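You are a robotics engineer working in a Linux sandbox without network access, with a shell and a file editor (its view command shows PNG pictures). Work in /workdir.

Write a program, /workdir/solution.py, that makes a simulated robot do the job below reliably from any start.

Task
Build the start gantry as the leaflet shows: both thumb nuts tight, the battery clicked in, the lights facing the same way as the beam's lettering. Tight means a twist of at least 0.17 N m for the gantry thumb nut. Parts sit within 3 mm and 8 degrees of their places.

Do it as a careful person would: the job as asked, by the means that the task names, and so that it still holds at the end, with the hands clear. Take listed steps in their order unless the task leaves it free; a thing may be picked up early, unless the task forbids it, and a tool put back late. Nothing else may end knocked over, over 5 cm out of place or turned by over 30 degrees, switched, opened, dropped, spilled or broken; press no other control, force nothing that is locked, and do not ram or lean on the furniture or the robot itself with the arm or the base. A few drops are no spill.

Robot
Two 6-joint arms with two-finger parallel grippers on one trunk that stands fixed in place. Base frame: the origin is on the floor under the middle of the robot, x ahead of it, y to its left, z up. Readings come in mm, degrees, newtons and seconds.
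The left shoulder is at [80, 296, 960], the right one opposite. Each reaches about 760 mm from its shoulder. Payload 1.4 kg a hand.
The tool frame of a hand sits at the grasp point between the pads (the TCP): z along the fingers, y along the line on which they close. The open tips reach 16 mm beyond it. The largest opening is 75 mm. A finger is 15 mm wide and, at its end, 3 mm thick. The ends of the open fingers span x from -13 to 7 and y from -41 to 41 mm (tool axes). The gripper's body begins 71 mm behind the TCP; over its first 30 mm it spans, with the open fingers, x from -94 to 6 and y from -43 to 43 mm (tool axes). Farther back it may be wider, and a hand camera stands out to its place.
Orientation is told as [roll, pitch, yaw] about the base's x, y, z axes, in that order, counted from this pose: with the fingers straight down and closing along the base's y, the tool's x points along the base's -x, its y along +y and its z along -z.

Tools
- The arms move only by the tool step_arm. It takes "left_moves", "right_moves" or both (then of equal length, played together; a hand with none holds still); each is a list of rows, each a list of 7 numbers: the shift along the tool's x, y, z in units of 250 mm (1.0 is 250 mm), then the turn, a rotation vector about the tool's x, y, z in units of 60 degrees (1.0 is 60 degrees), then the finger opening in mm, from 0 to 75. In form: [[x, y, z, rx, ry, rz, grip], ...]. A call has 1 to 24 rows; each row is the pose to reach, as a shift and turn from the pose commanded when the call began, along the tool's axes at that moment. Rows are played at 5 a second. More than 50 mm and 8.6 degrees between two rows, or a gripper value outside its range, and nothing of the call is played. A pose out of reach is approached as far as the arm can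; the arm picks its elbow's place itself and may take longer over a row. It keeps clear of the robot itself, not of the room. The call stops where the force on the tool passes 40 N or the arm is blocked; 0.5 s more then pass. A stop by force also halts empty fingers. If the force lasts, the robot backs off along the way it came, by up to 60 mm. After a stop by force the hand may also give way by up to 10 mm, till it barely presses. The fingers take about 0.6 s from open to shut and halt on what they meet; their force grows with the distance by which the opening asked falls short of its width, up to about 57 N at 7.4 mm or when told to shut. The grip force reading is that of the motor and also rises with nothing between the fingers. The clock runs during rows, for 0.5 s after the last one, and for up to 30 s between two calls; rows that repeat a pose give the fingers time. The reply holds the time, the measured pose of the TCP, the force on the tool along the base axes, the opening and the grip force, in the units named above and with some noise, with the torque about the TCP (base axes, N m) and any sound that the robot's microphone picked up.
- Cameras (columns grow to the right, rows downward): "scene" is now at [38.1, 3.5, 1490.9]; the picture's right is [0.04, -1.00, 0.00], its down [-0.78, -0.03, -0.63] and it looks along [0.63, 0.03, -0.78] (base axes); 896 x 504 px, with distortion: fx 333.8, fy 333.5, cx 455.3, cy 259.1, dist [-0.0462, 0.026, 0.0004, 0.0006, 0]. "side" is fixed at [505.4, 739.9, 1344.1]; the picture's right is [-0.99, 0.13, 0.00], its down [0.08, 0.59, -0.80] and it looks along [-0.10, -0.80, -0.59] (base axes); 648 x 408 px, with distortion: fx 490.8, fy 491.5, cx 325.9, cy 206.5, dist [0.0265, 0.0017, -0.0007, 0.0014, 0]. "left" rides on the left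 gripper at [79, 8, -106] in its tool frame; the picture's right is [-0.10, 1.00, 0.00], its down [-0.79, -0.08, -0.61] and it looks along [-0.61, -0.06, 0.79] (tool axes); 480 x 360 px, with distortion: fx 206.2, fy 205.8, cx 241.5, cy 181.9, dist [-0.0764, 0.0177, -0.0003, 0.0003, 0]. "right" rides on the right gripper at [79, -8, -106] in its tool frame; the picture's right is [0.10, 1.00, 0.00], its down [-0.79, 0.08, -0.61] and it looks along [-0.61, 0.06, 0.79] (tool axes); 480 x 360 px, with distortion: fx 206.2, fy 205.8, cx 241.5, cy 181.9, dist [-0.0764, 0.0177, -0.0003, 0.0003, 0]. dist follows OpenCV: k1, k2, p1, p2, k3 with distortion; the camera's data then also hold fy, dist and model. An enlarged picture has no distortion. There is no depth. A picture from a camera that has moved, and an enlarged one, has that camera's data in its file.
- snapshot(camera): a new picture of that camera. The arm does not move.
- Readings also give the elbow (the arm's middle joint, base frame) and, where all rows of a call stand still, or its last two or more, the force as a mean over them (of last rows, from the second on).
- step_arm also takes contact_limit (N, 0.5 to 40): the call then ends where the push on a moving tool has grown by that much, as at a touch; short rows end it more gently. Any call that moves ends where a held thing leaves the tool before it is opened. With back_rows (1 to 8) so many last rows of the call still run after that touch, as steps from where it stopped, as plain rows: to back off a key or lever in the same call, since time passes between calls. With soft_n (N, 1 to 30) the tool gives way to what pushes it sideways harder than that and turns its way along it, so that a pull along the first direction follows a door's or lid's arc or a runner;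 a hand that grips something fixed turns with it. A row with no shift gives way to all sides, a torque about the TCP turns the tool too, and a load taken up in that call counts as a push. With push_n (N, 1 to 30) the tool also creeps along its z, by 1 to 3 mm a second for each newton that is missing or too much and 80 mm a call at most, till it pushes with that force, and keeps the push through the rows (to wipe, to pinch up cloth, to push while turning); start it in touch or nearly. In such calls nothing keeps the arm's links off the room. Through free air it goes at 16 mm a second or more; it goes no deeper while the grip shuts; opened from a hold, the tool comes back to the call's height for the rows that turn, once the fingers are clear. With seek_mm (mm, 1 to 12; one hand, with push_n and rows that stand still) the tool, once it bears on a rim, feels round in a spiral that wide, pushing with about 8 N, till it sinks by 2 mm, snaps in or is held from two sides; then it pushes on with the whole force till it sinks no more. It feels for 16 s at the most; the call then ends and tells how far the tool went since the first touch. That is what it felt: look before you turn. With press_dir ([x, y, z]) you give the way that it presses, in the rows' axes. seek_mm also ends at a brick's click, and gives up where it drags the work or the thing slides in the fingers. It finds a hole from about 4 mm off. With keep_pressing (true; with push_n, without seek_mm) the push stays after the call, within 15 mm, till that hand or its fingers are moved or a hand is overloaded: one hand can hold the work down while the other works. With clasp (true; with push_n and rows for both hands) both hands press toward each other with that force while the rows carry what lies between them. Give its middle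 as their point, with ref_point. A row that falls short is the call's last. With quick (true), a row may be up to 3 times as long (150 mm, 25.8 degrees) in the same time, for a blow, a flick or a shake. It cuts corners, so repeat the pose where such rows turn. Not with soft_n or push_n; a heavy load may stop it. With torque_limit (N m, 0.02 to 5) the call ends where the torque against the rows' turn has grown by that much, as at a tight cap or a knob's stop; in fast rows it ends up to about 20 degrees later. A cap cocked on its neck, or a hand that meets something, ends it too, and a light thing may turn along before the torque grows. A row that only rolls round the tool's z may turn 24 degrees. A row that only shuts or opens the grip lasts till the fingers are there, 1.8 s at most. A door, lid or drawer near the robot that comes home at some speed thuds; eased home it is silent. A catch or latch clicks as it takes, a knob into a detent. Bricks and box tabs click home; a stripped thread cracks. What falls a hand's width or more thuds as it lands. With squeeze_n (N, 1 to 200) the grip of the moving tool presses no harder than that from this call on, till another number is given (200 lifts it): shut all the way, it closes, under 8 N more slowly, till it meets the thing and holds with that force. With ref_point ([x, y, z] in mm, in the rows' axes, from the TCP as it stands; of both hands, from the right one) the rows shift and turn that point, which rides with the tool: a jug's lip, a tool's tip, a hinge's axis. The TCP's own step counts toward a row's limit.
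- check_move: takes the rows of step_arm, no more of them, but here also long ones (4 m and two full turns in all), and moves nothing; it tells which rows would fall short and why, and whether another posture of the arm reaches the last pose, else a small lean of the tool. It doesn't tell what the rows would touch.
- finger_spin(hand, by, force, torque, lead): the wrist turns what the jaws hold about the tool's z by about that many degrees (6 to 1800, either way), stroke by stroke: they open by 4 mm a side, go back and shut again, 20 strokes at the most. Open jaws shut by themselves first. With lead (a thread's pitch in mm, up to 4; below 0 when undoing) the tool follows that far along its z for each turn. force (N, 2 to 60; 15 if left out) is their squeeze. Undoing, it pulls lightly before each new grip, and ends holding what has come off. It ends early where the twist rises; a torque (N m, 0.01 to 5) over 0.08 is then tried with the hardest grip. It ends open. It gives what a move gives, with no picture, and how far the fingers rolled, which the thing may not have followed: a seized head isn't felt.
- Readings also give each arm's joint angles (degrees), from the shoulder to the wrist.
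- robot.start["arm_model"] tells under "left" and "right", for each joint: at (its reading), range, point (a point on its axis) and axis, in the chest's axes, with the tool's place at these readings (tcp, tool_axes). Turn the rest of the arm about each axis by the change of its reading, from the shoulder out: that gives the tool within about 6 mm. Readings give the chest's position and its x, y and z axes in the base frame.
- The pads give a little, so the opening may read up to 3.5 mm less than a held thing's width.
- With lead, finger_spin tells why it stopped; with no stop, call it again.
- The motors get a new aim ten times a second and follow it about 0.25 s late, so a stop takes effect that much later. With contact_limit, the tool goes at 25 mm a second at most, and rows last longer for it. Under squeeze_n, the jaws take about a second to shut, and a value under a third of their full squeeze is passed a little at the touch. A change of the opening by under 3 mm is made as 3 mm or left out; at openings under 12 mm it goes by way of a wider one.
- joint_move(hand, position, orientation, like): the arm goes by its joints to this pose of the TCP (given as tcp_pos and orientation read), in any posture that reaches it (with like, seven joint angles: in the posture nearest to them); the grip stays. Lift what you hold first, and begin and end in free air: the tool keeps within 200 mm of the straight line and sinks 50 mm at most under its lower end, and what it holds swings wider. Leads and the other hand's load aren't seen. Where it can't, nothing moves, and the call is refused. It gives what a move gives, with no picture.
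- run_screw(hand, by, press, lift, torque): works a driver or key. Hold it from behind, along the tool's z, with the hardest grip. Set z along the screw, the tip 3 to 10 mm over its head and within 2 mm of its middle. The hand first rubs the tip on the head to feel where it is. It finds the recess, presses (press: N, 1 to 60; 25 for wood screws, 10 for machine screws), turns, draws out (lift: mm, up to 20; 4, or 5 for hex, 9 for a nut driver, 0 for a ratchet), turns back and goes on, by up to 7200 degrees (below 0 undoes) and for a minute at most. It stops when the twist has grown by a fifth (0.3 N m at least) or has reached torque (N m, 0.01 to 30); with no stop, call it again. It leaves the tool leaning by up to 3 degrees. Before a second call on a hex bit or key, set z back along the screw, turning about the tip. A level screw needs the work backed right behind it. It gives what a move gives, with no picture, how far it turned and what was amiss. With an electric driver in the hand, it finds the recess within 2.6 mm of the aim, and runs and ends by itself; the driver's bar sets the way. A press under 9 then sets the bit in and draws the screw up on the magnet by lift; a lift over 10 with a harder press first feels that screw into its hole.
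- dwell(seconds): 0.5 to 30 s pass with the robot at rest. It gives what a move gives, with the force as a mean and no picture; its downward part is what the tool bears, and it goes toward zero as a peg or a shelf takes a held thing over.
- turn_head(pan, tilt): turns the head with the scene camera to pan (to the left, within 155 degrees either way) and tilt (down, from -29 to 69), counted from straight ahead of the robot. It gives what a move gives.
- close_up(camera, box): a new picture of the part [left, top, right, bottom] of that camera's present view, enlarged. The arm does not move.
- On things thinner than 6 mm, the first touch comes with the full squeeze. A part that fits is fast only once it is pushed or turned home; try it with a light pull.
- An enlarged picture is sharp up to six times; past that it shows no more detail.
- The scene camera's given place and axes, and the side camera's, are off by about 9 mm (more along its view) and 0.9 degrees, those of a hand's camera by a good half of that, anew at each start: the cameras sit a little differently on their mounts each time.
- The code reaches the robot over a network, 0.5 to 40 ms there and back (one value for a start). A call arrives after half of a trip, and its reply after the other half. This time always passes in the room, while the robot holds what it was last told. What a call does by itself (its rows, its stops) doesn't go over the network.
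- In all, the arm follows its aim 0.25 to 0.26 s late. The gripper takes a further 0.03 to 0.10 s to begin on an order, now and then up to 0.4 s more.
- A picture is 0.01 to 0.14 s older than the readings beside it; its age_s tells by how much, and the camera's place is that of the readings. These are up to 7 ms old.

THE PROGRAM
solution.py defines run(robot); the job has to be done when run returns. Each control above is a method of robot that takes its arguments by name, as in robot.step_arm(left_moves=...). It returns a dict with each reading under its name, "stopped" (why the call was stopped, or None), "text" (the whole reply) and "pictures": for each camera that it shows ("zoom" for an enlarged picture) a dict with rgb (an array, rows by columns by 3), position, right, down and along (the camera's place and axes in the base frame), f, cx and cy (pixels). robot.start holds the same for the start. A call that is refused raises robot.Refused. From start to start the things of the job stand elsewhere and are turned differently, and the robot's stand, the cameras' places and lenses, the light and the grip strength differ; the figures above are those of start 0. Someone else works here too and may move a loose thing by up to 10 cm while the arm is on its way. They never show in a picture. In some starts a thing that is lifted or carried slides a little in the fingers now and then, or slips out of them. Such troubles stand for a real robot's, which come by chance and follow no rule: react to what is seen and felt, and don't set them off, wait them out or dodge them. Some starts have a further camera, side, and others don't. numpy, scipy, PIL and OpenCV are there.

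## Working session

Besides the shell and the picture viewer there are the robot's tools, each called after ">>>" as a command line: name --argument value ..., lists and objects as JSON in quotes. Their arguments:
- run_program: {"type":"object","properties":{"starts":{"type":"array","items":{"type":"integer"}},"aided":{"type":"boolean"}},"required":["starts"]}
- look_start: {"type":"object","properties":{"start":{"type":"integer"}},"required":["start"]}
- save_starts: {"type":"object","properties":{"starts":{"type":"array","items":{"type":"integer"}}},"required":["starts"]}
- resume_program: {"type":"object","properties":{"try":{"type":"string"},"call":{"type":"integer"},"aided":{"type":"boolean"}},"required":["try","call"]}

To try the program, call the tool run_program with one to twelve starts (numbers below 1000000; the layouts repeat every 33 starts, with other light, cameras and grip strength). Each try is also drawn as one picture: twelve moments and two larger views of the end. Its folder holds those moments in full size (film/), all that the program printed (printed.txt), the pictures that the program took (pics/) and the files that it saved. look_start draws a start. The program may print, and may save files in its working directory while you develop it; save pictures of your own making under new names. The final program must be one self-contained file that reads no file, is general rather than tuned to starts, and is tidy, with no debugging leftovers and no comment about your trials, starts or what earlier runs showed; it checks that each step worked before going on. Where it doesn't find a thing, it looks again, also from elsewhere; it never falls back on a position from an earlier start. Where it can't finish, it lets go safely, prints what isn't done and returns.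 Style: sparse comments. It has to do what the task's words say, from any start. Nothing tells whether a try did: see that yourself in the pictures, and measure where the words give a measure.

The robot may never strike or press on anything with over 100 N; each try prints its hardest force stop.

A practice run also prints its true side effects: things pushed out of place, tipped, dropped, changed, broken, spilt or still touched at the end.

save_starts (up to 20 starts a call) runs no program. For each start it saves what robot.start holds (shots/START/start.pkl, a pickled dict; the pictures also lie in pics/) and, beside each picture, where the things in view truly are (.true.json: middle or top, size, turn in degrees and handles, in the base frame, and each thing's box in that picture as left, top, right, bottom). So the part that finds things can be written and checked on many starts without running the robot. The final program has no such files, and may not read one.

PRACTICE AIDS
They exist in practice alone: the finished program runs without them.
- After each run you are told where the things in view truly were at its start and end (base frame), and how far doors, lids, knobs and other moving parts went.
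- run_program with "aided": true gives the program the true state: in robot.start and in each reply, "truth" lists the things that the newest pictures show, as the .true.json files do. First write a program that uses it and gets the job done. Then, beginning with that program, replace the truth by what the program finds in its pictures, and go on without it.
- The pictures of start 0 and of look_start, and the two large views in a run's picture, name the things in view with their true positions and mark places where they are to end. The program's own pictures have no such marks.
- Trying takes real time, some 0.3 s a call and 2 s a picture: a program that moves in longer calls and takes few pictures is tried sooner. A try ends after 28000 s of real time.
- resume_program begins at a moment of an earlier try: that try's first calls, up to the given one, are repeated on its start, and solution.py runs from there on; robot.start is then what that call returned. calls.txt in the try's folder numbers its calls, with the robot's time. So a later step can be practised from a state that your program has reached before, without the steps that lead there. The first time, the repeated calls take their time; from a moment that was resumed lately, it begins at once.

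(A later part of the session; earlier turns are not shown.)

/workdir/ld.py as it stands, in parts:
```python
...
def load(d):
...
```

```bash
cd /workdir; cat t34.py; cat t45.py; cat lg.sh br.sh; ls runs/027_start69 | head; sed -n 895,1000p runs/027_start69/calls.txt | cut -c1-170
```

```text
from dev import *
import sys
d,a,b,h=sys.argv[1],int(sys.argv[2]),int(sys.argv[3]),sys.argv[4]
l=pickle.load(open(f'runs/{d}/log.pkl','rb'))
aim={x:read_pose(l[0][2],x) for x in SIDE};last=l[0][2]
for i,(n,k,r) in enumerate(l[1:],1):
    if n=='joint_move' and 'refused' not in r: aim[k['hand']]=read_pose({k['hand']+'_tcp_pos':k['position'],k['hand']+'_orientation':k['orientation']},k['hand'])
    if n=='step_arm' and 'refused' not in r:
      for x in SIDE:
        if x+'_moves' in k:
            R=np.array(k[x+'_moves']);P=[aim[x]@tf(y[:3]*250,turn(y[3:6]*60*RAD)) for y in R]
            if x==h and a<=i<=b:
                q0=read_joints(last,h);q1=read_joints(r,h);Q=ik(h,np.array(P))-q0
                big=Q[abs(Q).argmax(0),JOINTS]
                f=lambda v:' '.join(f'{u:5.1f}' for u in v)
                print(i,len(R),'peak',f(big/RAD),'| end',f(Q[-1]/RAD),'| got',f((q1-q0)/RAD),'| z',r[h+'_tcp_pos'][2],'F',f(r[h+'_contact_force']))
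            aim[x]=read_pose(r,x) if r['stopped'] else P[-1]
    if 'left_tcp_pos' in r: last=r
    if i==b: print(read_joints(last,h)/RAD,read_joints(last,OTHER[h])/RAD,last[h+'_tcp_pos'],last[OTHER[h]+'_tcp_pos'])
from dev import *
import sys
d,i0,h=sys.argv[1],int(sys.argv[2]),sys.argv[3]
l=pickle.load(open(f'runs/{d}/log.pkl','rb'))
aim={x:read_pose(l[0][2],x) for x in SIDE};last=l[0][2]
for i,(n,k,r) in enumerate(l[1:],1):
    if n=='joint_move' and 'refused' not in r: aim[k['hand']]=read_pose({k['hand']+'_tcp_pos':k['position'],k['hand']+'_orientation':k['orientation']},k['hand'])
    if n=='step_arm' and 'refused' not in r:
      for x in SIDE:
        if x+'_moves' in k:
            R=np.array(k[x+'_moves']);P=[aim[x]@tf(y[:3]*250,turn(y[3:6]*60*RAD)) for y in R]
            if x==h and i==i0:
                for j,T in enumerate(P): print(j+1,(ik(h,T)/RAD).round(1),T[:3,3].round())
                print(r['text'][:900], last['t'])
            aim[x]=read_pose(r,x) if r['stopped'] else P[-1]
    if 'left_tcp_pos' in r: last=r
#!/bin/bash
# lg.sh RUN START [a]: notes of a run (a = with vision lines)
f=runs/$1_start$2/log.txt; [ -f $f ] || { echo "no $f"; exit; }
if [ -z "$3" ]; then grep -v '^      f' $f; else cat $f; fi | sed -E 's/ +/ /g; s/\[ /[/g; s/([0-9]\.[0-9])[0-9]+/\1/g' | cut -c1-150
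#!/bin/bash
# br.sh RUN: brief of each start: troubles, sounds, stops, last line
for d in runs/$1_start*; do s=${d##*start}; echo "## $s: $(./lg.sh $1 $s | grep -E 'TROUBLE|SAYS|REFUSED|afresh|shove|gone' | sed -E 's/^ ?([0-9]+) \[[0-9]+\]/\1/; s/TROUBLE the/T/; s/does not lie as expected/unexp/' | cut -c1-${2:-70} | head -${3:-14} | tr '\n' '|')"; done
calls.txt
ck0000_get_ready.pkl
ck0051_make_room.pkl
ck0151_steptower1.pkl
ck0220_steptower2.pkl
ck0307_stepbeam.pkl
ck0372_stepnut1.pkl
ck0566_stepnut2.pkl
ck0772_stepbattery.pkl
ck0988_stepredlight.pkl
895 1124.2 s close_up
896 1124.4 s close_up
897 1124.4 s close_up
898 1125.5 s step_arm
899 1126.4 s step_arm
900 1127.3 s step_arm
901 1128.2 s step_arm
902 1128.2 s close_up
903 1128.2 s close_up
904 1128.4 s close_up
905 1128.4 s close_up
906 1129.5 s step_arm
907 1129.5 s close_up
908 1129.5 s close_up
909 1129.6 s close_up
910 1129.7 s close_up
911 1131.1 s step_arm
912 1135.8 s step_arm
913 1135.9 s close_up
914 1135.9 s close_up
915 1136.1 s close_up
916 1136.1 s close_up
917 1137.6 s step_arm
918 1138.7 s step_arm
919 1139.8 s step_arm
920 1140.9 s step_arm
921 1142.0 s step_arm
922 1143.2 s step_arm
923 1144.5 s step_arm
924 1145.8 s step_arm
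925 1147.1 s step_arm
926 1148.4 s step_arm
927 1149.7 s step_arm
928 1149.7 s close_up
929 1149.7 s close_up
930 1149.9 s close_up
931 1150.0 s close_up
932 1151.3 s step_arm
933 1152.0 s joint_move
934 1156.9 s step_arm
935 1157.0 s close_up
936 1157.0 s close_up
937 1157.3 s close_up
938 1157.3 s close_up
939 1158.4 s step_arm
940 1158.4 s close_up
941 1158.4 s close_up
942 1158.6 s close_up
943 1158.6 s close_up
944 1159.7 s step_arm
945 1159.7 s close_up
946 1159.7 s close_up
947 1159.8 s close_up
948 1159.9 s close_up
949 1161.4 s step_arm
950 1161.4 s close_up
951 1161.4 s close_up
952 1161.6 s close_up
953 1161.6 s close_up
954 1162.7 s step_arm
955 1163.4 s joint_move
956 1164.7 s step_arm
957 1164.7 s close_up
958 1164.8 s close_up
959 1164.9 s close_up
960 1164.9 s close_up
961 1166.0 s step_arm
962 1167.0 s step_arm
963 1167.9 s step_arm
964 1168.8 s step_arm
965 1169.7 s step_arm
966 1170.6 s step_arm
967 1170.6 s close_up
968 1170.7 s close_up
969 1170.8 s close_up
970 1170.8 s close_up
971 1172.3 s step_arm
972 1177.1 s step_arm
973 1177.1 s close_up
974 1177.1 s close_up
975 1177.3 s close_up
976 1177.3 s close_up
977 1178.8 s step_arm
978 1180.1 s step_arm
979 1181.2 s step_arm
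980 1182.4 s step_arm
981 1183.5 s step_arm
982 1184.6 s step_arm
983 1185.9 s step_arm
984 1187.1 s step_arm
985 1188.0 s step_arm
986 1189.0 s step_arm
987 1189.9 s step_arm
988 1192.0 s step_arm
989 1192.0 s close_up
990 1196.9 s step_arm
991 1197.7 s joint_move
992 1200.8 s step_arm
993 1201.5 s joint_move
994 1201.5 s close_up
995 1201.9 s close_up
996 1204.7 s step_arm
997 1204.7 s close_up
998 1206.3 s step_arm
999 1206.3 s close_up
1000 1207.3 s step_arm
```

```bash
cd /workdir; python3 t34.py 027_start69 905 993 right; ./lg.sh 027 69 | awk '$1>=1100 && $1<=1200'
```

```text
906 2 peak  -0.0  -0.0  -0.0   0.0  -1.7   1.0 | end  -0.0  -0.0   0.0   0.0  -0.2   0.1 | got  -0.1   0.0  -0.0  -0.0  -0.3  -0.0 | z 926.9 F   0.6   0.6  -1.3
911 4 peak   0.0   2.8  -0.0   0.0   0.0   0.0 | end   0.0   2.8   0.0  -0.0   0.0  -0.0 | got   0.0   0.5   0.0  -0.1   0.0  -0.0 | z 923.1 F  -1.7  -1.0   4.0
912 21 peak   0.0   2.1   0.8   1.5  -1.3   2.0 | end   0.0   2.1   0.8   0.3  -0.0   0.0 | got  -0.0   0.1  -0.0   0.0  -0.0   0.1 | z 922.5 F  -0.2  -0.7   4.6
917 4 peak   0.0   2.7   1.7   0.6  -0.0   0.0 | end   0.0   2.7   1.7   0.6  -0.0   0.0 | got   0.0   0.0   0.3  -0.2   0.0   0.0 | z 921.1 F   2.4   2.1   9.1
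918 4 peak   0.0   3.6   2.3   0.7  -0.0   0.0 | end   0.0   3.6   2.3   0.7  -0.0   0.0 | got   0.0   0.0  -0.0   0.0   0.0   0.0 | z 920.9 F   1.7   1.0   8.2
919 4 peak   0.0   4.5   2.8   0.9  -0.0   0.0 | end   0.0   4.5   2.8   0.9  -0.0   0.0 | got  -0.0   0.0   0.0  -0.0  -0.0  -0.0 | z 920.8 F   1.7   0.5   8.8
920 4 peak   0.0   5.4   3.4   1.1  -0.0   0.0 | end   0.0   5.4   3.4   1.1  -0.0   0.0 | got   0.0  -0.0   0.0  -0.0   0.0   0.0 | z 920.8 F   1.3   0.4   8.4
921 4 peak   0.0   6.3   3.9   1.3  -0.0   0.1 | end   0.0   6.3   3.9   1.3  -0.0   0.1 | got   0.0   0.0   0.0   0.0  -0.0  -0.0 | z 920.7 F   0.4   0.2   8.4
922 4 peak   0.0   7.1   4.5   1.4  -0.0   0.1 | end   0.0   7.1   4.5   1.4  -0.0   0.1 | got   0.0  -0.0   0.0  -0.0   0.0   0.0 | z 920.8 F   2.4   1.3   9.3
923 5 peak  -0.0   8.0   5.1   1.6  -0.0   0.1 | end   0.0   8.0   5.1   1.6  -0.0   0.1 | got  -0.1  -0.0   0.1  -0.1   0.0   0.0 | z 920.4 F   3.3   2.8  11.6
924 5 peak   0.0   8.9   5.6   1.8  -0.0   0.1 | end   0.0   8.9   5.6   1.8  -0.0   0.1 | got   0.0  -0.1   0.1  -0.1  -0.0   0.0 | z 920.3 F   3.5   1.5  11.1
925 5 peak  -0.0   9.8   6.2   2.0  -0.0   0.1 | end   0.0   9.8   6.2   2.0  -0.0   0.1 | got   0.0  -0.1   0.2  -0.2   0.0  -0.0 | z 920.2 F   3.5   2.7  11.5
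926 5 peak  -0.0  10.7   6.8   2.2  -0.0   0.1 | end   0.0  10.7   6.8   2.2  -0.0   0.1 | got   0.0  -0.4   0.6  -0.6  -0.0  -0.0 | z 920.2 F  -0.9  -1.3   6.3
927 4 peak  -0.0   6.6   4.8   2.0  -0.0   0.1 | end   0.0  -0.0   0.0  -0.0   0.0   0.0 | got  -0.2  -8.9  -1.1  -1.9   0.1   0.0 | z 993.1 F  -0.9  -1.4  -1.9
932 3 peak   0.1   4.1   1.0   0.9  -0.0  -0.0 | end   0.0  -0.0   0.0   0.0  -0.0   0.0 | got  -0.1 -10.4   0.6  -3.2   0.0   0.1 | z 1072.9 F   1.7   0.9   1.3
934 22 peak   0.7  20.3  -2.4   7.8  -1.4  -0.7 | end   0.4  19.1  -1.2   6.9  -0.4  -0.1 | got   0.3  19.0  -1.0   6.8  -0.7  -0.1 | z 928.7 F   1.2   0.2   0.2
939 2 peak  -0.0  -3.6  -0.0  -0.0   1.4   3.7 | end  -0.0  -0.3  -0.0   0.0   0.2   1.0 | got  -0.0  -0.4   0.0  -0.1   0.4   1.1 | z 931.4 F  -0.1   0.0   1.1
944 2 peak  -0.0   1.9  -0.0   0.0  -1.4  -2.9 | end  -0.0   0.1  -0.0   0.0  -0.1  -0.6 | got   0.0   0.1  -0.0  -0.0  -0.2  -0.8 | z 931.0 F  -0.4  -0.2   0.3
949 4 peak  -0.0   2.8   0.0  -0.0  -0.0  -0.0 | end  -0.0   2.8  -0.0  -0.0   0.0  -0.0 | got  -0.0   0.7  -0.0  -0.1   0.2  -0.0 | z 926.4 F  -4.4  -3.8   1.5
954 2 peak  -0.0   0.0  -0.0  -0.0   0.0  -0.0 | end  -0.0   0.0  -0.0  -0.0   0.0  -0.0 | got  -0.0  -0.1  -0.0  -0.0   0.0   0.0 | z 926.9 F   0.1  -0.3   0.0
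956 4 peak  -0.0   1.6  -3.2   2.8  -0.0  -1.8 | end  -0.0   0.5  -2.0   1.9   0.0  -0.6 | got   0.0   0.2  -1.7   1.7   0.0  -0.7 | z 933.0 F   0.3  -0.6   0.9
961 2 peak  -0.0   2.3  -0.0  -2.6   0.0   2.9 | end  -0.0   0.3  -0.0  -0.4   0.0   0.8 | got   0.0   0.6  -0.0  -0.3  -0.0   0.8 | z 929.0 F  -1.3  -1.5  -2.4
962 2 peak  -0.0  -3.4  -0.0  -2.0  -0.0  -1.2 | end  -0.0  -0.2  -0.0  -0.2   0.0  -0.1 | got   0.0  -0.0  -0.0   0.0  -0.0   0.0 | z 929.3 F   1.0   1.3   0.5
963 2 peak  -0.0  -3.5  -0.0  -2.3   0.0  -1.5 | end  -0.0  -0.2  -0.0  -0.2   0.0  -0.2 | got  -0.1  -0.3   0.0  -0.4   0.0  -0.1 | z 931.2 F  -0.8   0.7  -0.8
964 2 peak  -0.0   0.0   0.0   1.9  -0.0   0.0 | end  -0.0   0.0   0.0   0.2  -0.0  -0.0 | got  -0.1  -0.0   0.0   0.4  -0.0   0.0 | z 931.1 F   0.6   0.3  -0.6
965 2 peak  -0.0   0.0  -0.0  -1.9   0.0   1.7 | end  -0.0   0.0  -0.0  -0.1   0.0   0.4 | got  -0.0   0.0  -0.0  -0.1   0.0   0.1 | z 931.1 F  -2.8  -1.8  -2.0
966 2 peak  -0.0   0.0  -0.0   0.0  -0.0   1.9 | end  -0.0   0.0  -0.0   0.0   0.0   0.4 | got   0.0  -0.0   0.0   0.0   0.0   0.4 | z 931.2 F  -1.2  -0.5  -1.0
971 4 peak  -0.0   2.8  -0.0   0.0   0.0  -0.0 | end  -0.0   2.8  -0.0   0.0   0.0  -0.0 | got   0.0   0.6  -0.0   0.1  -0.1  -0.0 | z 926.8 F  -1.7  -1.9   2.5
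972 21 peak  -0.0   1.9   0.7   1.4  -1.3   2.0 | end  -0.0   1.9   0.7   0.2   0.0   0.0 | got  -0.0   0.1   0.0   0.0   0.0   0.2 | z 926.0 F  -3.5  -1.6   2.7
977 4 peak  -0.0   2.7   1.7   0.5   0.0   0.0 | end  -0.0   2.7   1.7   0.5   0.0   0.0 | got  -0.1   0.0   0.1  -0.0   0.0   0.0 | z 925.6 F  -0.2  -0.2   6.9
978 4 peak  -0.0   3.6   2.2   0.6   0.0   0.1 | end  -0.0   3.6   2.2   0.6   0.0   0.1 | got   0.0   0.2   0.0  -0.0  -0.0  -0.0 | z 924.1 F  -2.2  -1.2   8.9
979 4 peak  -0.0   4.5   2.8   0.7   0.0   0.1 | end  -0.0   4.5   2.8   0.7   0.0   0.1 | got  -0.0  -0.1   0.1  -0.1   0.0  -0.0 | z 924.0 F   1.4   1.2  10.1
980 4 peak  -0.0   5.4   3.3   0.8   0.0   0.1 | end   0.0   5.4   3.3   0.8   0.0   0.1 | got  -0.0   0.0   0.1  -0.1  -0.0   0.0 | z 923.5 F   3.4   2.8  12.3
981 4 peak  -0.0   6.3   3.9   0.9   0.0   0.1 | end  -0.0   6.3   3.9   0.9   0.0   0.1 | got   0.0  -0.0   0.1  -0.1   0.0  -0.0 | z 923.5 F   1.8   1.9  11.0
982 4 peak  -0.0   7.1   4.5   1.1   0.1   0.1 | end  -0.0   7.1   4.5   1.1   0.1   0.1 | got  -0.0  -0.0   0.0   0.0  -0.0   0.0 | z 923.5 F   3.8   3.2  11.4
983 5 peak   0.0   8.0   5.0   1.2   0.1   0.1 | end  -0.0   8.0   5.0   1.2   0.1   0.1 | got   0.0  -0.0   0.5  -0.5   0.0  -0.0 | z 921.5 F   2.0   2.8   9.5
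984 3 peak  -0.0   3.5   2.7   0.9   0.0   0.1 | end  -0.0   0.0  -0.0   0.0  -0.0  -0.0 | got   0.0  -0.7   0.1  -0.4   0.2   0.1 | z 926.1 F   3.6   3.2  -9.7
985 2 peak  -0.0   0.0  -0.0   0.0  -0.0  -0.0 | end  -0.0   0.0  -0.0   0.0  -0.0  -0.0 | got  -0.0  -0.9   0.0  -0.5   0.6  -0.0 | z 932.5 F   6.7   4.6  -8.3
986 2 peak  -0.0   0.0  -0.0   0.0  -0.0  -0.0 | end  -0.0   0.0  -0.0   0.0  -0.0  -0.0 | got   0.0  -4.8  -0.7  -0.5  -0.2   0.0 | z 971.3 F  -1.0  -0.9  -2.5
987 2 peak  -0.0   0.0  -0.0   0.0  -0.0  -0.0 | end  -0.0   0.0  -0.0   0.0  -0.0  -0.0 | got   0.0  -5.2  -0.1  -0.8  -0.1  -0.0 | z 1011.0 F   0.2   0.3  -0.6
988 8 peak   1.2  -3.3  -6.9   8.6  -1.4   1.9 | end   0.9  -1.9  -5.7   7.7  -0.4   0.8 | got   0.8  -9.2  -4.0   4.4  -0.7   0.7 | z 1094.4 F  -2.2  -1.6  -2.8
992 13 peak -11.3 -19.5  76.1 -53.8   3.1 -28.9 | end -10.9 -18.1  75.4 -52.8   2.0 -27.7 | got -11.0 -22.2  74.8 -56.5   3.6 -26.9 | z 882.9 F  -1.0   0.3   0.6
[24.04 -6.9  49.58 10.07 -6.8  13.29] [ 20.17 -26.09  30.15  67.62   1.91  -2.31] [356.6, -178.2, 882.9] [233.6, 367.7, 997.7]
 1101 [871] aligned 2 [0.1 -0.2 9.3 0.1 -0.2 -0.5 ] way [0.1 0.0] sd [0.1 0.1 0.1 0.1 0.2 0.2]
 1103 [872] sunk [0.2 -0.0 6.0 0.4 -0.0 -0.4]
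 1103 [876] seen [0.0 -0. 6.2 0.5 -0.0 -0.4]
 1104 [877] pressed 9 [-0.3 0.3 5.4 0.6 0.0 -0.4] [-0.8, -1.0, 5.4]
 1106 [878] pressed 12 [-0.3 0.4 3.7 0.7 0.0 -0.4] [1.4, 0.1, 10.5]
 1107 [879] pressed 15 [-0.2 0.3 3.8 0.7 0.0 -0.4] [-0.6, 1.1, 8.4]
 1108 [880] pressed 18 [-0.3 0.3 3.7 0.7 0.0 -0.4] [1.2, -0.3, 9.0]
 1109 [881] pressed 21 [-0.4 0.2 3.3 0.6 0.0 -0.4] [2.3, 1.7, 11.1]
 1110 [882] pressed 24 [-0.4 0.1 3.1 0.6 -0. -0.5] [2.3, 3.0, 12.3]
 1112 [883] pressed 27 [-0.3 0.2 3.2 0.6 0.0 -0.4] [1.1, 1.2, 8.5]
 1113 [884] pressed 30 [-0.3 0.2 3.0 0.6 -0.0 -0.4] [3.9, 2.9, 11.6]
 1114 [885] pressed 33 [-0.3 0.3 3.0 0.6 0. -0.4] [-0.2, -0.8, 8.3]
 1116 [886] pressed 36 [0.0 0.7 2.3 0.5 -0.0 -0.4] [2.1, 1.3, 9.8]
 1130 [911] aligned 2 [0.0 -0.2 9.7 0.1 -0.1 -0.1] way [0.1 0.0] sd [0.1 0.1 0.1 0.1 0.2 0.1]
 1131 [912] sunk [-0.2 0.1 6.3 0.5 0.0 -0.1]
 1136 [913] wiggled [-0.4 0.0 5.6 0.5 0.1 -0.2]
 1136 [917] seen [0.0 0. 5.9 0.6 0.0 -0.2]
 1138 [918] pressed 9 [0.0 0.1 4.5 0.6 0.0 -0.2] [2.4, 2.1, 9.1]
 1139 [919] pressed 12 [0.1 0.2 4.3 0.7 0.0 -0.2] [1.7, 1.0, 8.2]
 1140 [920] pressed 15 [0.1 0.2 4.2 0.7 0.1 -0.2] [1.7, 0.5, 8.8]
 1141 [921] pressed 18 [0.2 0.2 4.1 0.7 0.0 -0.2] [1.3, 0.4, 8.4]
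 1142 [922] pressed 21 [0.2 0.3 4.1 0.7 0.1 -0.2] [0.4, 0.2, 8.4]
 1143 [923] pressed 24 [0.2 0.4 4.1 0.7 0.1 -0.2] [2.4, 1.3, 9.3]
 1144 [924] pressed 27 [0.0 0.3 3.6 0.7 0.0 -0.2] [3.3, 2.8, 11.6]
 1146 [925] pressed 30 [0.0 0.4 3.3 0.7 0.0 -0.2] [3.5, 1.5, 11.1]
 1147 [926] pressed 33 [0.1 0.6 2.8 0.6 0.0 -0.2] [3.5, 2.7, 11.5]
 1148 [927] pressed 36 [0.1 0.7 2.6 0.4 -0.1 -0.2 ] [-0.9, -1.3, 6.3]
 1160 [949] aligned 2 [-0.4 -0.3 10.3 -0.7 -0.4 -0.5 ] way [0.1 0.0] sd [0.1 0.1 0.1 0.1 0.2 0.1]
 1161 [950] sunk [-0.3 -0. 6.0 -0.3 -0.2 -0.4]
 1161 [954] seen [0.1 0.0 6.3 -0.2 -0.3 -0.5]
 1171 [971] aligned 1 [1. -0.7 10.1 -0.1 -0.3 -0.8] way [0.1 0.0] sd [0.1 0.1 0.1 0.1 0.2 0.1]
 1172 [972] sunk [0.2 -0.1 6.3 0.2 0.1 -0.8]
 1177 [973] wiggled [0.0 0.2 5.5 0.3 0.1 -1. ]
 1177 [977] seen [0.1 0. 5.9 0.3 0.1 -1.0]
 1179 [978] pressed 9 [-0.0 0.1 5.5 0.4 0.1 -1.1] [-0.2, -0.2, 6.9]
 1180 [979] pressed 12 [-0.1 0.2 3.8 0.5 0.2 -1.1 ] [-2.2, -1.2, 8.9]
 1181 [980] pressed 15 [-0.1 0.2 3.6 0.5 0.2 -1.1 ] [1.4, 1.2, 10.1]
 1182 [981] pressed 18 [-0.3 0.0 3.1 0.5 0.2 -1.1] [3.4, 2.8, 12.3]
 1184 [982] pressed 21 [-0.1 0.1 3. 0.5 0.2 -1.0] [1.8, 1.9, 11.0]
 1185 [983] pressed 24 [-0.3 0.1 2.9 0.5 0.2 -1.1] [3.8, 3.2, 11.4]
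 1186 [984] SAYS ['heard: snap']
 1186 [984] pressed 27 [-0.2 0.2 0.8 0.5 0.2 -1.1] [2.0, 2.8, 9.5]
 1192 [990] == red light: right cost 1.5 tilt 30 stop None
```

```bash
cd /workdir; python3 - <<'E'
import pickle
l=pickle.load(open('runs/027_start69/log.pkl','rb'))
for i in (917,918,921,926,927,984):
    n,k,r=l[i]
    print(i,{a:b for a,b in k.items() if 'moves' not in a},[[round(x,3) for x in row] for row in k['right_moves']])
    print(r['text'][:1200]); print()
E
for s in 72 54 43 48 44; do echo == $s; ./lg.sh 027 $s | grep -E 'pressed [0-9]+ |SAYS' | cut -c1-100; done
```

```text
917 {} [[-0.017, 0.004, -0.035, -0.015, -0.02, 0.006, 0.0], [0.001, -0.004, -0.006, 0.001, -0.001, 0.002, 0.0], [0.027, -0.015, 0.032, 0.021, 0.025, -0.003, 0.0], [0.027, -0.015, 0.032, 0.021, 0.025, -0.003, 0.0]]
t: 1137.6
left_tcp_pos: [434.7, 36.1, 943.6]
left_orientation: [2.7, -48.8, -102.0]
left_contact_force: [-0.5, -0.6, -0.7]
left_moment: [0.02, 0.01, -0.01]
left_width: 39.1
left_finger_force: 0.1
left_joint angles: [23.5, 29.6, 0.0, 81.5, 52.2, 43.3, -70.0]
left_elbow: [198.1, 240.1, 1189.1]
right_tcp_pos: [423.1, -56.8, 921.1]
right_orientation: [-1.0, -14.7, -5.3]
right_contact_force: [2.4, 2.1, 9.1]
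right_moment: [-0.01, 0.0, 0.0]
right_width: 25.2
right_finger_force: 55.6
right_joint angles: [34.1, 35.4, 0.0, 70.5, 63.3, 100.1, 38.6]
right_elbow: [203.1, -203.0, 1174.9]
right joints allow a turn about the tool's z of: [80.0, 0.0]
chest position: [-0.2, -0.1, 960.1]
chest axes: [[1.0, 0.0, 0.0001], [0.0, 1.0, 0.0], [-0.0001, 0.0, 1.0]]
head pan, tilt: [0.0, 56.0]

918 {} [[-0.034, 0.016, -0.054, -0.03, -0.037, 0.008, 0.0], [-0.01, 0.006, -0.014, -0.01, -0.012, 0.003, 0.0], [0.023, -0.008, 0.037, 0.017, 0.022, -0.005, 0.0], [0.023, -0.008, 0.037, 0.017, 0.022, -0.005, 0.0]]
t: 1138.7
left_tcp_pos: [434.7, 36.1, 943.6]
left_orientation: [2.7, -48.8, -102.0]
left_contact_force: [-0.9, -0.2, 0.4]
left_moment: [0.02, 0.03, -0.01]
left_width: 39.1
left_finger_force: 0.1
left_joint angles: [23.5, 29.6, 0.0, 81.5, 52.2, 43.3, -70.0]
left_elbow: [198.1, 240.1, 1189.1]
right_tcp_pos: [422.9, -56.5, 920.9]
right_orientation: [-1.0, -14.7, -5.3]
right_contact_force: [1.7, 1.0, 8.2]
right_moment: [0.0, 0.0, 0.01]
right_width: 25.2
right_finger_force: 56.0
right_joint angles: [34.1, 35.5, 0.0, 70.5, 63.3, 100.1, 38.6]
right_elbow: [203.1, -203.0, 1174.9]
right hand out of reach, approached as far as the arm can: row 3 (row 3: the arm would meet the other arm; short by 7.0 mm and 1.0 degrees)
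right joints allow a turn about the tool's z of: [80.0, 0.0]
chest position: [-0.2, -0.1, 960.1]
chest axes: [[1.0, 0.0, 0.0001], [0.0, 1.0, 0.0], [-0.0001, 0.0, 1.0]]
head pan, tilt: [0.0, 56.0]

921 {} [[-0.073, 0.03, -0.129, -0.066, -0.082, 0.018, 0.0], [-0.035, 0.015, -0.058, -0.031, -0.038, 0.008, 0.0], [0.02, -0.009, 0.031, 0.017, 0.021, -0.005, 0.0], [0.02, -0.009, 0.031, 0.017, 0.021, -0.005, 0.0]]
t: 1142.0
left_tcp_pos: [434.7, 36.1, 943.6]
left_orientation: [2.7, -48.8, -102.0]
left_contact_force: [0.2, -0.3, -0.1]
left_moment: [-0.03, -0.01, -0.02]
left_width: 39.1
left_finger_force: 0.1
left_joint angles: [23.5, 29.6, 0.0, 81.5, 52.2, 43.3, -70.0]
left_elbow: [198.1, 240.1, 1189.1]
right_tcp_pos: [422.7, -56.4, 920.7]
right_orientation: [-1.0, -14.7, -5.2]
right_contact_force: [0.4, 0.2, 8.4]
right_moment: [-0.03, -0.01, 0.01]
right_width: 25.2
right_finger_force: 55.8
right_joint angles: [34.2, 35.5, 0.0, 70.5, 63.2, 100.1, 38.6]
right_elbow: [203.1, -203.0, 1174.9]
right hand out of reach, approached as far as the arm can: row 3 (row 3: the arm would meet the other arm; short by 10.0 mm and 2.0 degrees)
right joints allow a turn about the tool's z of: [80.0, 0.0]
chest position: [-0.2, -0.1, 960.1]
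chest axes: [[1.0, 0.0, 0.0001], [0.0, 1.0, 0.0], [-0.0001, 0.0, 1.0]]
head pan, tilt: [0.0, 56.0]

926 {} [[-0.062, 0.023, -0.123, -0.063, -0.078, 0.017, 0.0], [-0.125, 0.045, -0.246, -0.125, -0.156, 0.033, 0.0], [-0.067, 0.027, -0.122, -0.065, -0.08, 0.016, 0.0], [0.021, -0.008, 0.031, 0.016, 0.02, -0.006, 0.0], [0.021, -0.008, 0.031, 0.016, 0.02, -0.006, 0.0]]
t: 1148.4
left_tcp_pos: [434.7, 36.1, 943.6]
left_orientation: [2.7, -48.8, -102.0]
left_contact_force: [0.2, 0.1, 0.3]
left_moment: [0.01, -0.02, -0.02]
left_width: 39.1
left_finger_force: 0.1
left_joint angles: [23.5, 29.6, 0.0, 81.5, 52.2, 43.3, -70.0]
left_elbow: [198.1, 240.1, 1189.1]
right_tcp_pos: [422.1, -56.4, 920.2]
right_orientation: [-0.7, -15.1, -5.2]
right_contact_force: [-0.9, -1.3, 6.3]
right_moment: [0.08, 0.0, 0.0]
right_width: 25.2
right_finger_force: 56.2
right_joint angles: [34.2, 34.9, 0.0, 71.6, 62.2, 100.1, 38.6]
right_elbow: [200.8, -204.0, 1177.0]
right hand out of reach, approached as far as the arm can: row 4 (row 4: the arm would meet the other arm; short by 10.0 mm and 2.0 degrees)
right joints allow a turn about the tool's z of: [80.0, 0.0]
chest position: [-0.2, -0.1, 960.1]
chest axes: [[1.0, 0.0, 0.0001], [0.0, 1.0, 0.0], [-0.0001, 0.0, 1.0]]
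head pan, tilt: [0.0, 56.0]

927 {} [[-0.062, 0.018, -0.138, -0.068, -0.086, 0.019, 0.0], [-0.124, 0.037, -0.276, -0.137, -0.171, 0.038, 0.0], [-0.186, 0.055, -0.414, -0.205, -0.257, 0.056, 0.0], [-0.186, 0.055, -0.414, -0.205, -0.257, 0.056, 0.0]]
t: 1149.7
left_tcp_pos: [434.7, 36.1, 943.6]
left_orientation: [2.7, -48.8, -102.0]
left_contact_force: [-0.3, 0.2, -1.2]
left_moment: [0.0, 0.0, -0.01]
left_width: 39.1
left_finger_force: 0.1
left_joint angles: [23.5, 29.6, 0.0, 81.5, 52.2, 43.3, -70.0]
left_elbow: [198.1, 240.1, 1189.1]
right_tcp_pos: [433.8, -49.8, 993.1]
right_orientation: [7.6, -24.1, -8.2]
right_contact_force: [-0.9, -1.4, -1.9]
right_moment: [0.0, 0.03, 0.0]
right_width: 25.2
right_finger_force: 56.2
right_joint angles: [34.1, 25.9, 0.0, 70.5, 60.3, 100.0, 38.6]
right_elbow: [172.0, -223.9, 1197.0]
right joints allow a turn about the tool's z of: [80.0, -160.0]
chest position: [-0.1, -0.1, 960.1]
chest axes: [[1.0, 0.0, 0.0], [0.0, 1.0, 0.0], [0.0, 0.0, 1.0]]
head pan, tilt: [0.0, 56.0]

984 {} [[-0.071, 0.023, -0.15, -0.074, -0.091, 0.02, 0.0], [-0.142, 0.046, -0.3, -0.149, -0.182, 0.041, 0.0], [-0.142, 0.046, -0.3, -0.149, -0.182, 0.041, 0.0]]
t: 1187.1
left_tcp_pos: [434.7, 36.2, 943.6]
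left_orientation: [2.7, -48.9, -102.0]
left_contact_force: [0.4, 0.1, 0.2]
left_moment: [0.0, 0.02, 0.02]
left_width: 39.1
left_finger_force: 0.1
left_joint angles: [23.5, 29.6, 0.0, 81.5, 52.2, 43.3, -70.0]
left_elbow: [198.1, 240.1, 1189.1]
right_tcp_pos: [424.3, -55.3, 926.1]
right_orientation: [-0.6, -15.1, -6.3]
right_contact_force: [3.6, 3.2, -9.7]
right_moment: [-0.04, 0.07, 0.0]
right_width: 25.2
right_finger_force: 56.0
right_joint angles: [34.1, 35.3, 0.0, 69.5, 63.9, 100.2, 39.5]
right_elbow: [202.8, -203.0, 1174.9]
right joints allow a turn about the tool's z of: [80.0, -160.0]
chest position: [0.0, -0.1, 960.1]
chest axes: [[1.0, 0.0, -0.0001], [0.0, 1.0, 0.0], [0.0001, 0.0, 1.0]]
head pan, tilt: [0.0, 56.0]

== 72
 232 [211] SAYS stopped in row 9 (right hand): the held thing left the tool; the commanded pose is n
 579 [586] SAYS stopped in row 3 (left hand): the torque grew by the amount asked; the commanded pos
 800 [681] SAYS stopped in row 12 (left hand): the torque grew by the amount asked; the commanded po
 902 [787] SAYS stopped in row 3 (right hand): the torque grew by the amount asked; the commanded po
 1134 [888] SAYS stopped in row 11 (right hand): the torque grew by the amount asked; the commanded 
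 1306 [1059] pressed 9 [0.0 0.3 5.3 2.2 0.0 0.3] [0.8, 0.1, 6.8]
 1307 [1060] pressed 12 [-0.0 0.6 3.1 2.2 0.0 0.3] [1.1, 0.2, 10.2]
 1308 [1061] SAYS ['heard: snap']
 1308 [1061] pressed 15 [0.0 1.1 -0.8 2.3 -0.0 0.2] [-1.8, 1.2, 12.7]
== 54
 480 [495] SAYS stopped in row 3 (left hand): the torque grew by the amount asked; the commanded pos
 708 [592] SAYS stopped in row 22 (left hand): the torque grew by the amount asked; the commanded po
 814 [699] SAYS stopped in row 3 (right hand): the torque grew by the amount asked; the commanded po
 1046 [803] SAYS stopped in row 23 (right hand): the torque grew by the amount asked; the commanded 
 1154 [897] pressed 9 [0.1 -0.2 5.9 -0.6 -0.5 -0.3] [-0.7, 1.0, 6.7]
 1155 [898] pressed 12 [-0.2 -0.2 5.0 -0.7 -0.4 -0.3 ] [0.6, -1.1, 11.7]
 1157 [899] pressed 15 [-0.2 -0.1 3.6 -0.8 -0.3 -0.3 ] [0.0, -0.3, 12.5]
 1158 [900] pressed 18 [-0.6 -0.5 2.4 -0.9 -0.1 -0.3] [-0.8, 0.5, 15.2]
 1159 [901] SAYS ['heard: snap']
 1159 [901] pressed 21 [-0.4 -0.9 -0.7 -1.2 0. -0.3] [0.1, 1.4, 20.1]
== 43
 876 [877] SAYS stopped in row 12 (left hand): the torque grew by the amount asked; the commanded po
 1160 [1103] SAYS stopped in row 3 (right hand): the held thing left the tool; the commanded pose is
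 1276 [1181] SAYS stopped in row 14 (right hand): the torque grew by the amount asked; the commanded
 1488 [1421] pressed 9 [-0.7 0.5 5.9 1.2 0.6 -0.5] [-0.5, -0.2, 5.6]
 1489 [1422] pressed 12 [-0.5 0.7 4.4 1.3 0.7 -0.5] [-1.1, -0.5, 9.0]
 1490 [1423] pressed 15 [-0.6 1.2 3.1 1.4 0.8 -0.4] [1.3, 0.5, 14.5]
 1492 [1424] SAYS ['heard: snap']
 1492 [1424] pressed 18 [-0.1 2.1 -0.5 1.9 1.0 -0.3] [-1.4, -1.4, 14.6]
== 48
 670 [551] SAYS stopped in row 15 (left hand): the torque grew by the amount asked; the commanded po
 752 [638] SAYS stopped in row 3 (right hand): the torque grew by the amount asked; the commanded po
 972 [740] SAYS stopped in row 14 (right hand): the torque grew by the amount asked; the commanded p
 1112 [872] pressed 9 [-0.2 -0.2 5.9 -0.9 0.7 0.4] [2.0, -1.6, 8.6]
 1113 [873] pressed 12 [-0.2 -0.3 5.3 -1. 0.7 0.4 ] [-0.8, 0.4, 8.6]
 1114 [874] pressed 15 [-0.2 -0.4 3.7 -1.0 0.8 0.3] [1.0, -0.2, 12.7]
 1116 [875] pressed 18 [-0.2 -0.6 2.4 -1.2 0.9 0.3] [0.5, -0.3, 15.8]
 1117 [876] SAYS ['heard: snap']
 1117 [876] pressed 21 [-0.0 -1.2 -0.9 -1.5 1.1 0.2] [0.2, 1.1, 18.7]
== 44
 396 [416] SAYS stopped in row 3 (left hand): the torque grew by the amount asked; the commanded pos
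 628 [518] SAYS stopped in row 14 (left hand): the torque grew by the amount asked; the commanded po
 715 [610] SAYS stopped in row 3 (right hand): the torque grew by the amount asked; the commanded po
 948 [720] SAYS stopped in row 11 (right hand): the torque grew by the amount asked; the commanded p
 1075 [845] pressed 9 [-0.0 -0.2 5.3 -0.5 0.7 -0.6] [2.4, -1.2, 8.9]
 1076 [846] pressed 12 [-0.2 -0.7 4.5 -0.6 0.7 -0.6] [-0.1, -0.5, 9.6]
 1078 [847] pressed 15 [-0.3 -0.6 2.8 -0.6 0.7 -0.6] [0.6, -0.3, 13.8]
 1079 [848] pressed 18 [-0.1 -0.8 1.2 -0.8 0.8 -0.7 ] [-1.3, 1.4, 14.7]
 1080 [849] SAYS ['heard: snap']
 1080 [849] pressed 21 [0.2 -1.3 -2.1 -1.0 0.9 -0.7] [0.1, 0.8, 19.5]
```

```bash
cd /workdir; cat > t49.py <<'E'
import pickle,sys,glob,re
for d in sorted(glob.glob(f'runs/{sys.argv[1]}_start*')):
    try: l=pickle.load(open(d+'/log.pkl','rb'))
    except Exception as e: print(d,e); continue
    out=[]
    for i,(n,k,r) in enumerate(l):
        if isinstance(r,dict) and 'refused' in r: out.append(f'{i} REF {n} {str(r["refused"])[:80]}')
        t=r.get('text','') if isinstance(r,dict) else ''
        for line in t.split('\n'):
            if 'out of reach' in line or 'short' in line: out.append(f'{i} t{r["t"]:.0f} {line[:5]} '+re.sub(r'.*approached as far as the arm can: ','',line)[:110])
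    print('##',d,len(out)); 
    for o in out[:int(sys.argv[2]) if len(sys.argv)>2 else 8]: print('  ',o)
E
python3 t49.py 027 12; python3 t49.py 026 3;  python3 t49.py 025 3
```

```text
## runs/027_start43 0
## runs/027_start44 0
## runs/027_start48 0
## runs/027_start54 0
## runs/027_start57 0
## runs/027_start64 0
## runs/027_start69 23
   877 t1106 right row 3 (row 3: the arm would meet the other arm; short by 6.0 mm and 1.0 degrees)
   878 t1107 right row 3 (row 3: the arm would meet the other arm; short by 12.0 mm and 2.0 degrees)
   879 t1108 right row 3 (row 3: the arm would meet the other arm; short by 9.0 mm and 1.0 degrees)
   880 t1109 right row 3 (row 3: the arm would meet the other arm; short by 9.0 mm and 2.0 degrees)
   881 t1110 right row 3 (row 3: the arm would meet the other arm; short by 9.0 mm and 2.0 degrees)
   882 t1112 right row 4 (row 4: the arm would meet the other arm; short by 9.0 mm and 1.0 degrees)
   883 t1113 right row 4 (row 4: the arm would meet the other arm; short by 11.0 mm and 2.0 degrees)
   884 t1114 right row 4 (row 4: the arm would meet the other arm; short by 9.0 mm and 2.0 degrees)
   885 t1116 right row 4 (row 4: the arm would meet the other arm; short by 11.0 mm and 2.0 degrees)
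   918 t1139 right row 3 (row 3: the arm would meet the other arm; short by 7.0 mm and 1.0 degrees)
   919 t1140 right row 3 (row 3: the arm would meet the other arm; short by 10.0 mm and 2.0 degrees)
   920 t1141 right row 3 (row 3: the arm would meet the other arm; short by 10.0 mm and 2.0 degrees)
## runs/027_start72 2
   1149 t1386 right row 2 (row 2: the arm would meet the other arm; short by 3.0 mm and 1.0 degrees)
   1154 t1388 right row 3 (row 3: the arm would meet the other arm; short by 15.0 mm and 2.0 degrees)
## runs/026_start33 0
## runs/026_start36 0
## runs/026_start39 0
## runs/026_start45 0
runs/025_start3 [Errno 2] No such file or directory: 'runs/025_start3/log.pkl'
```

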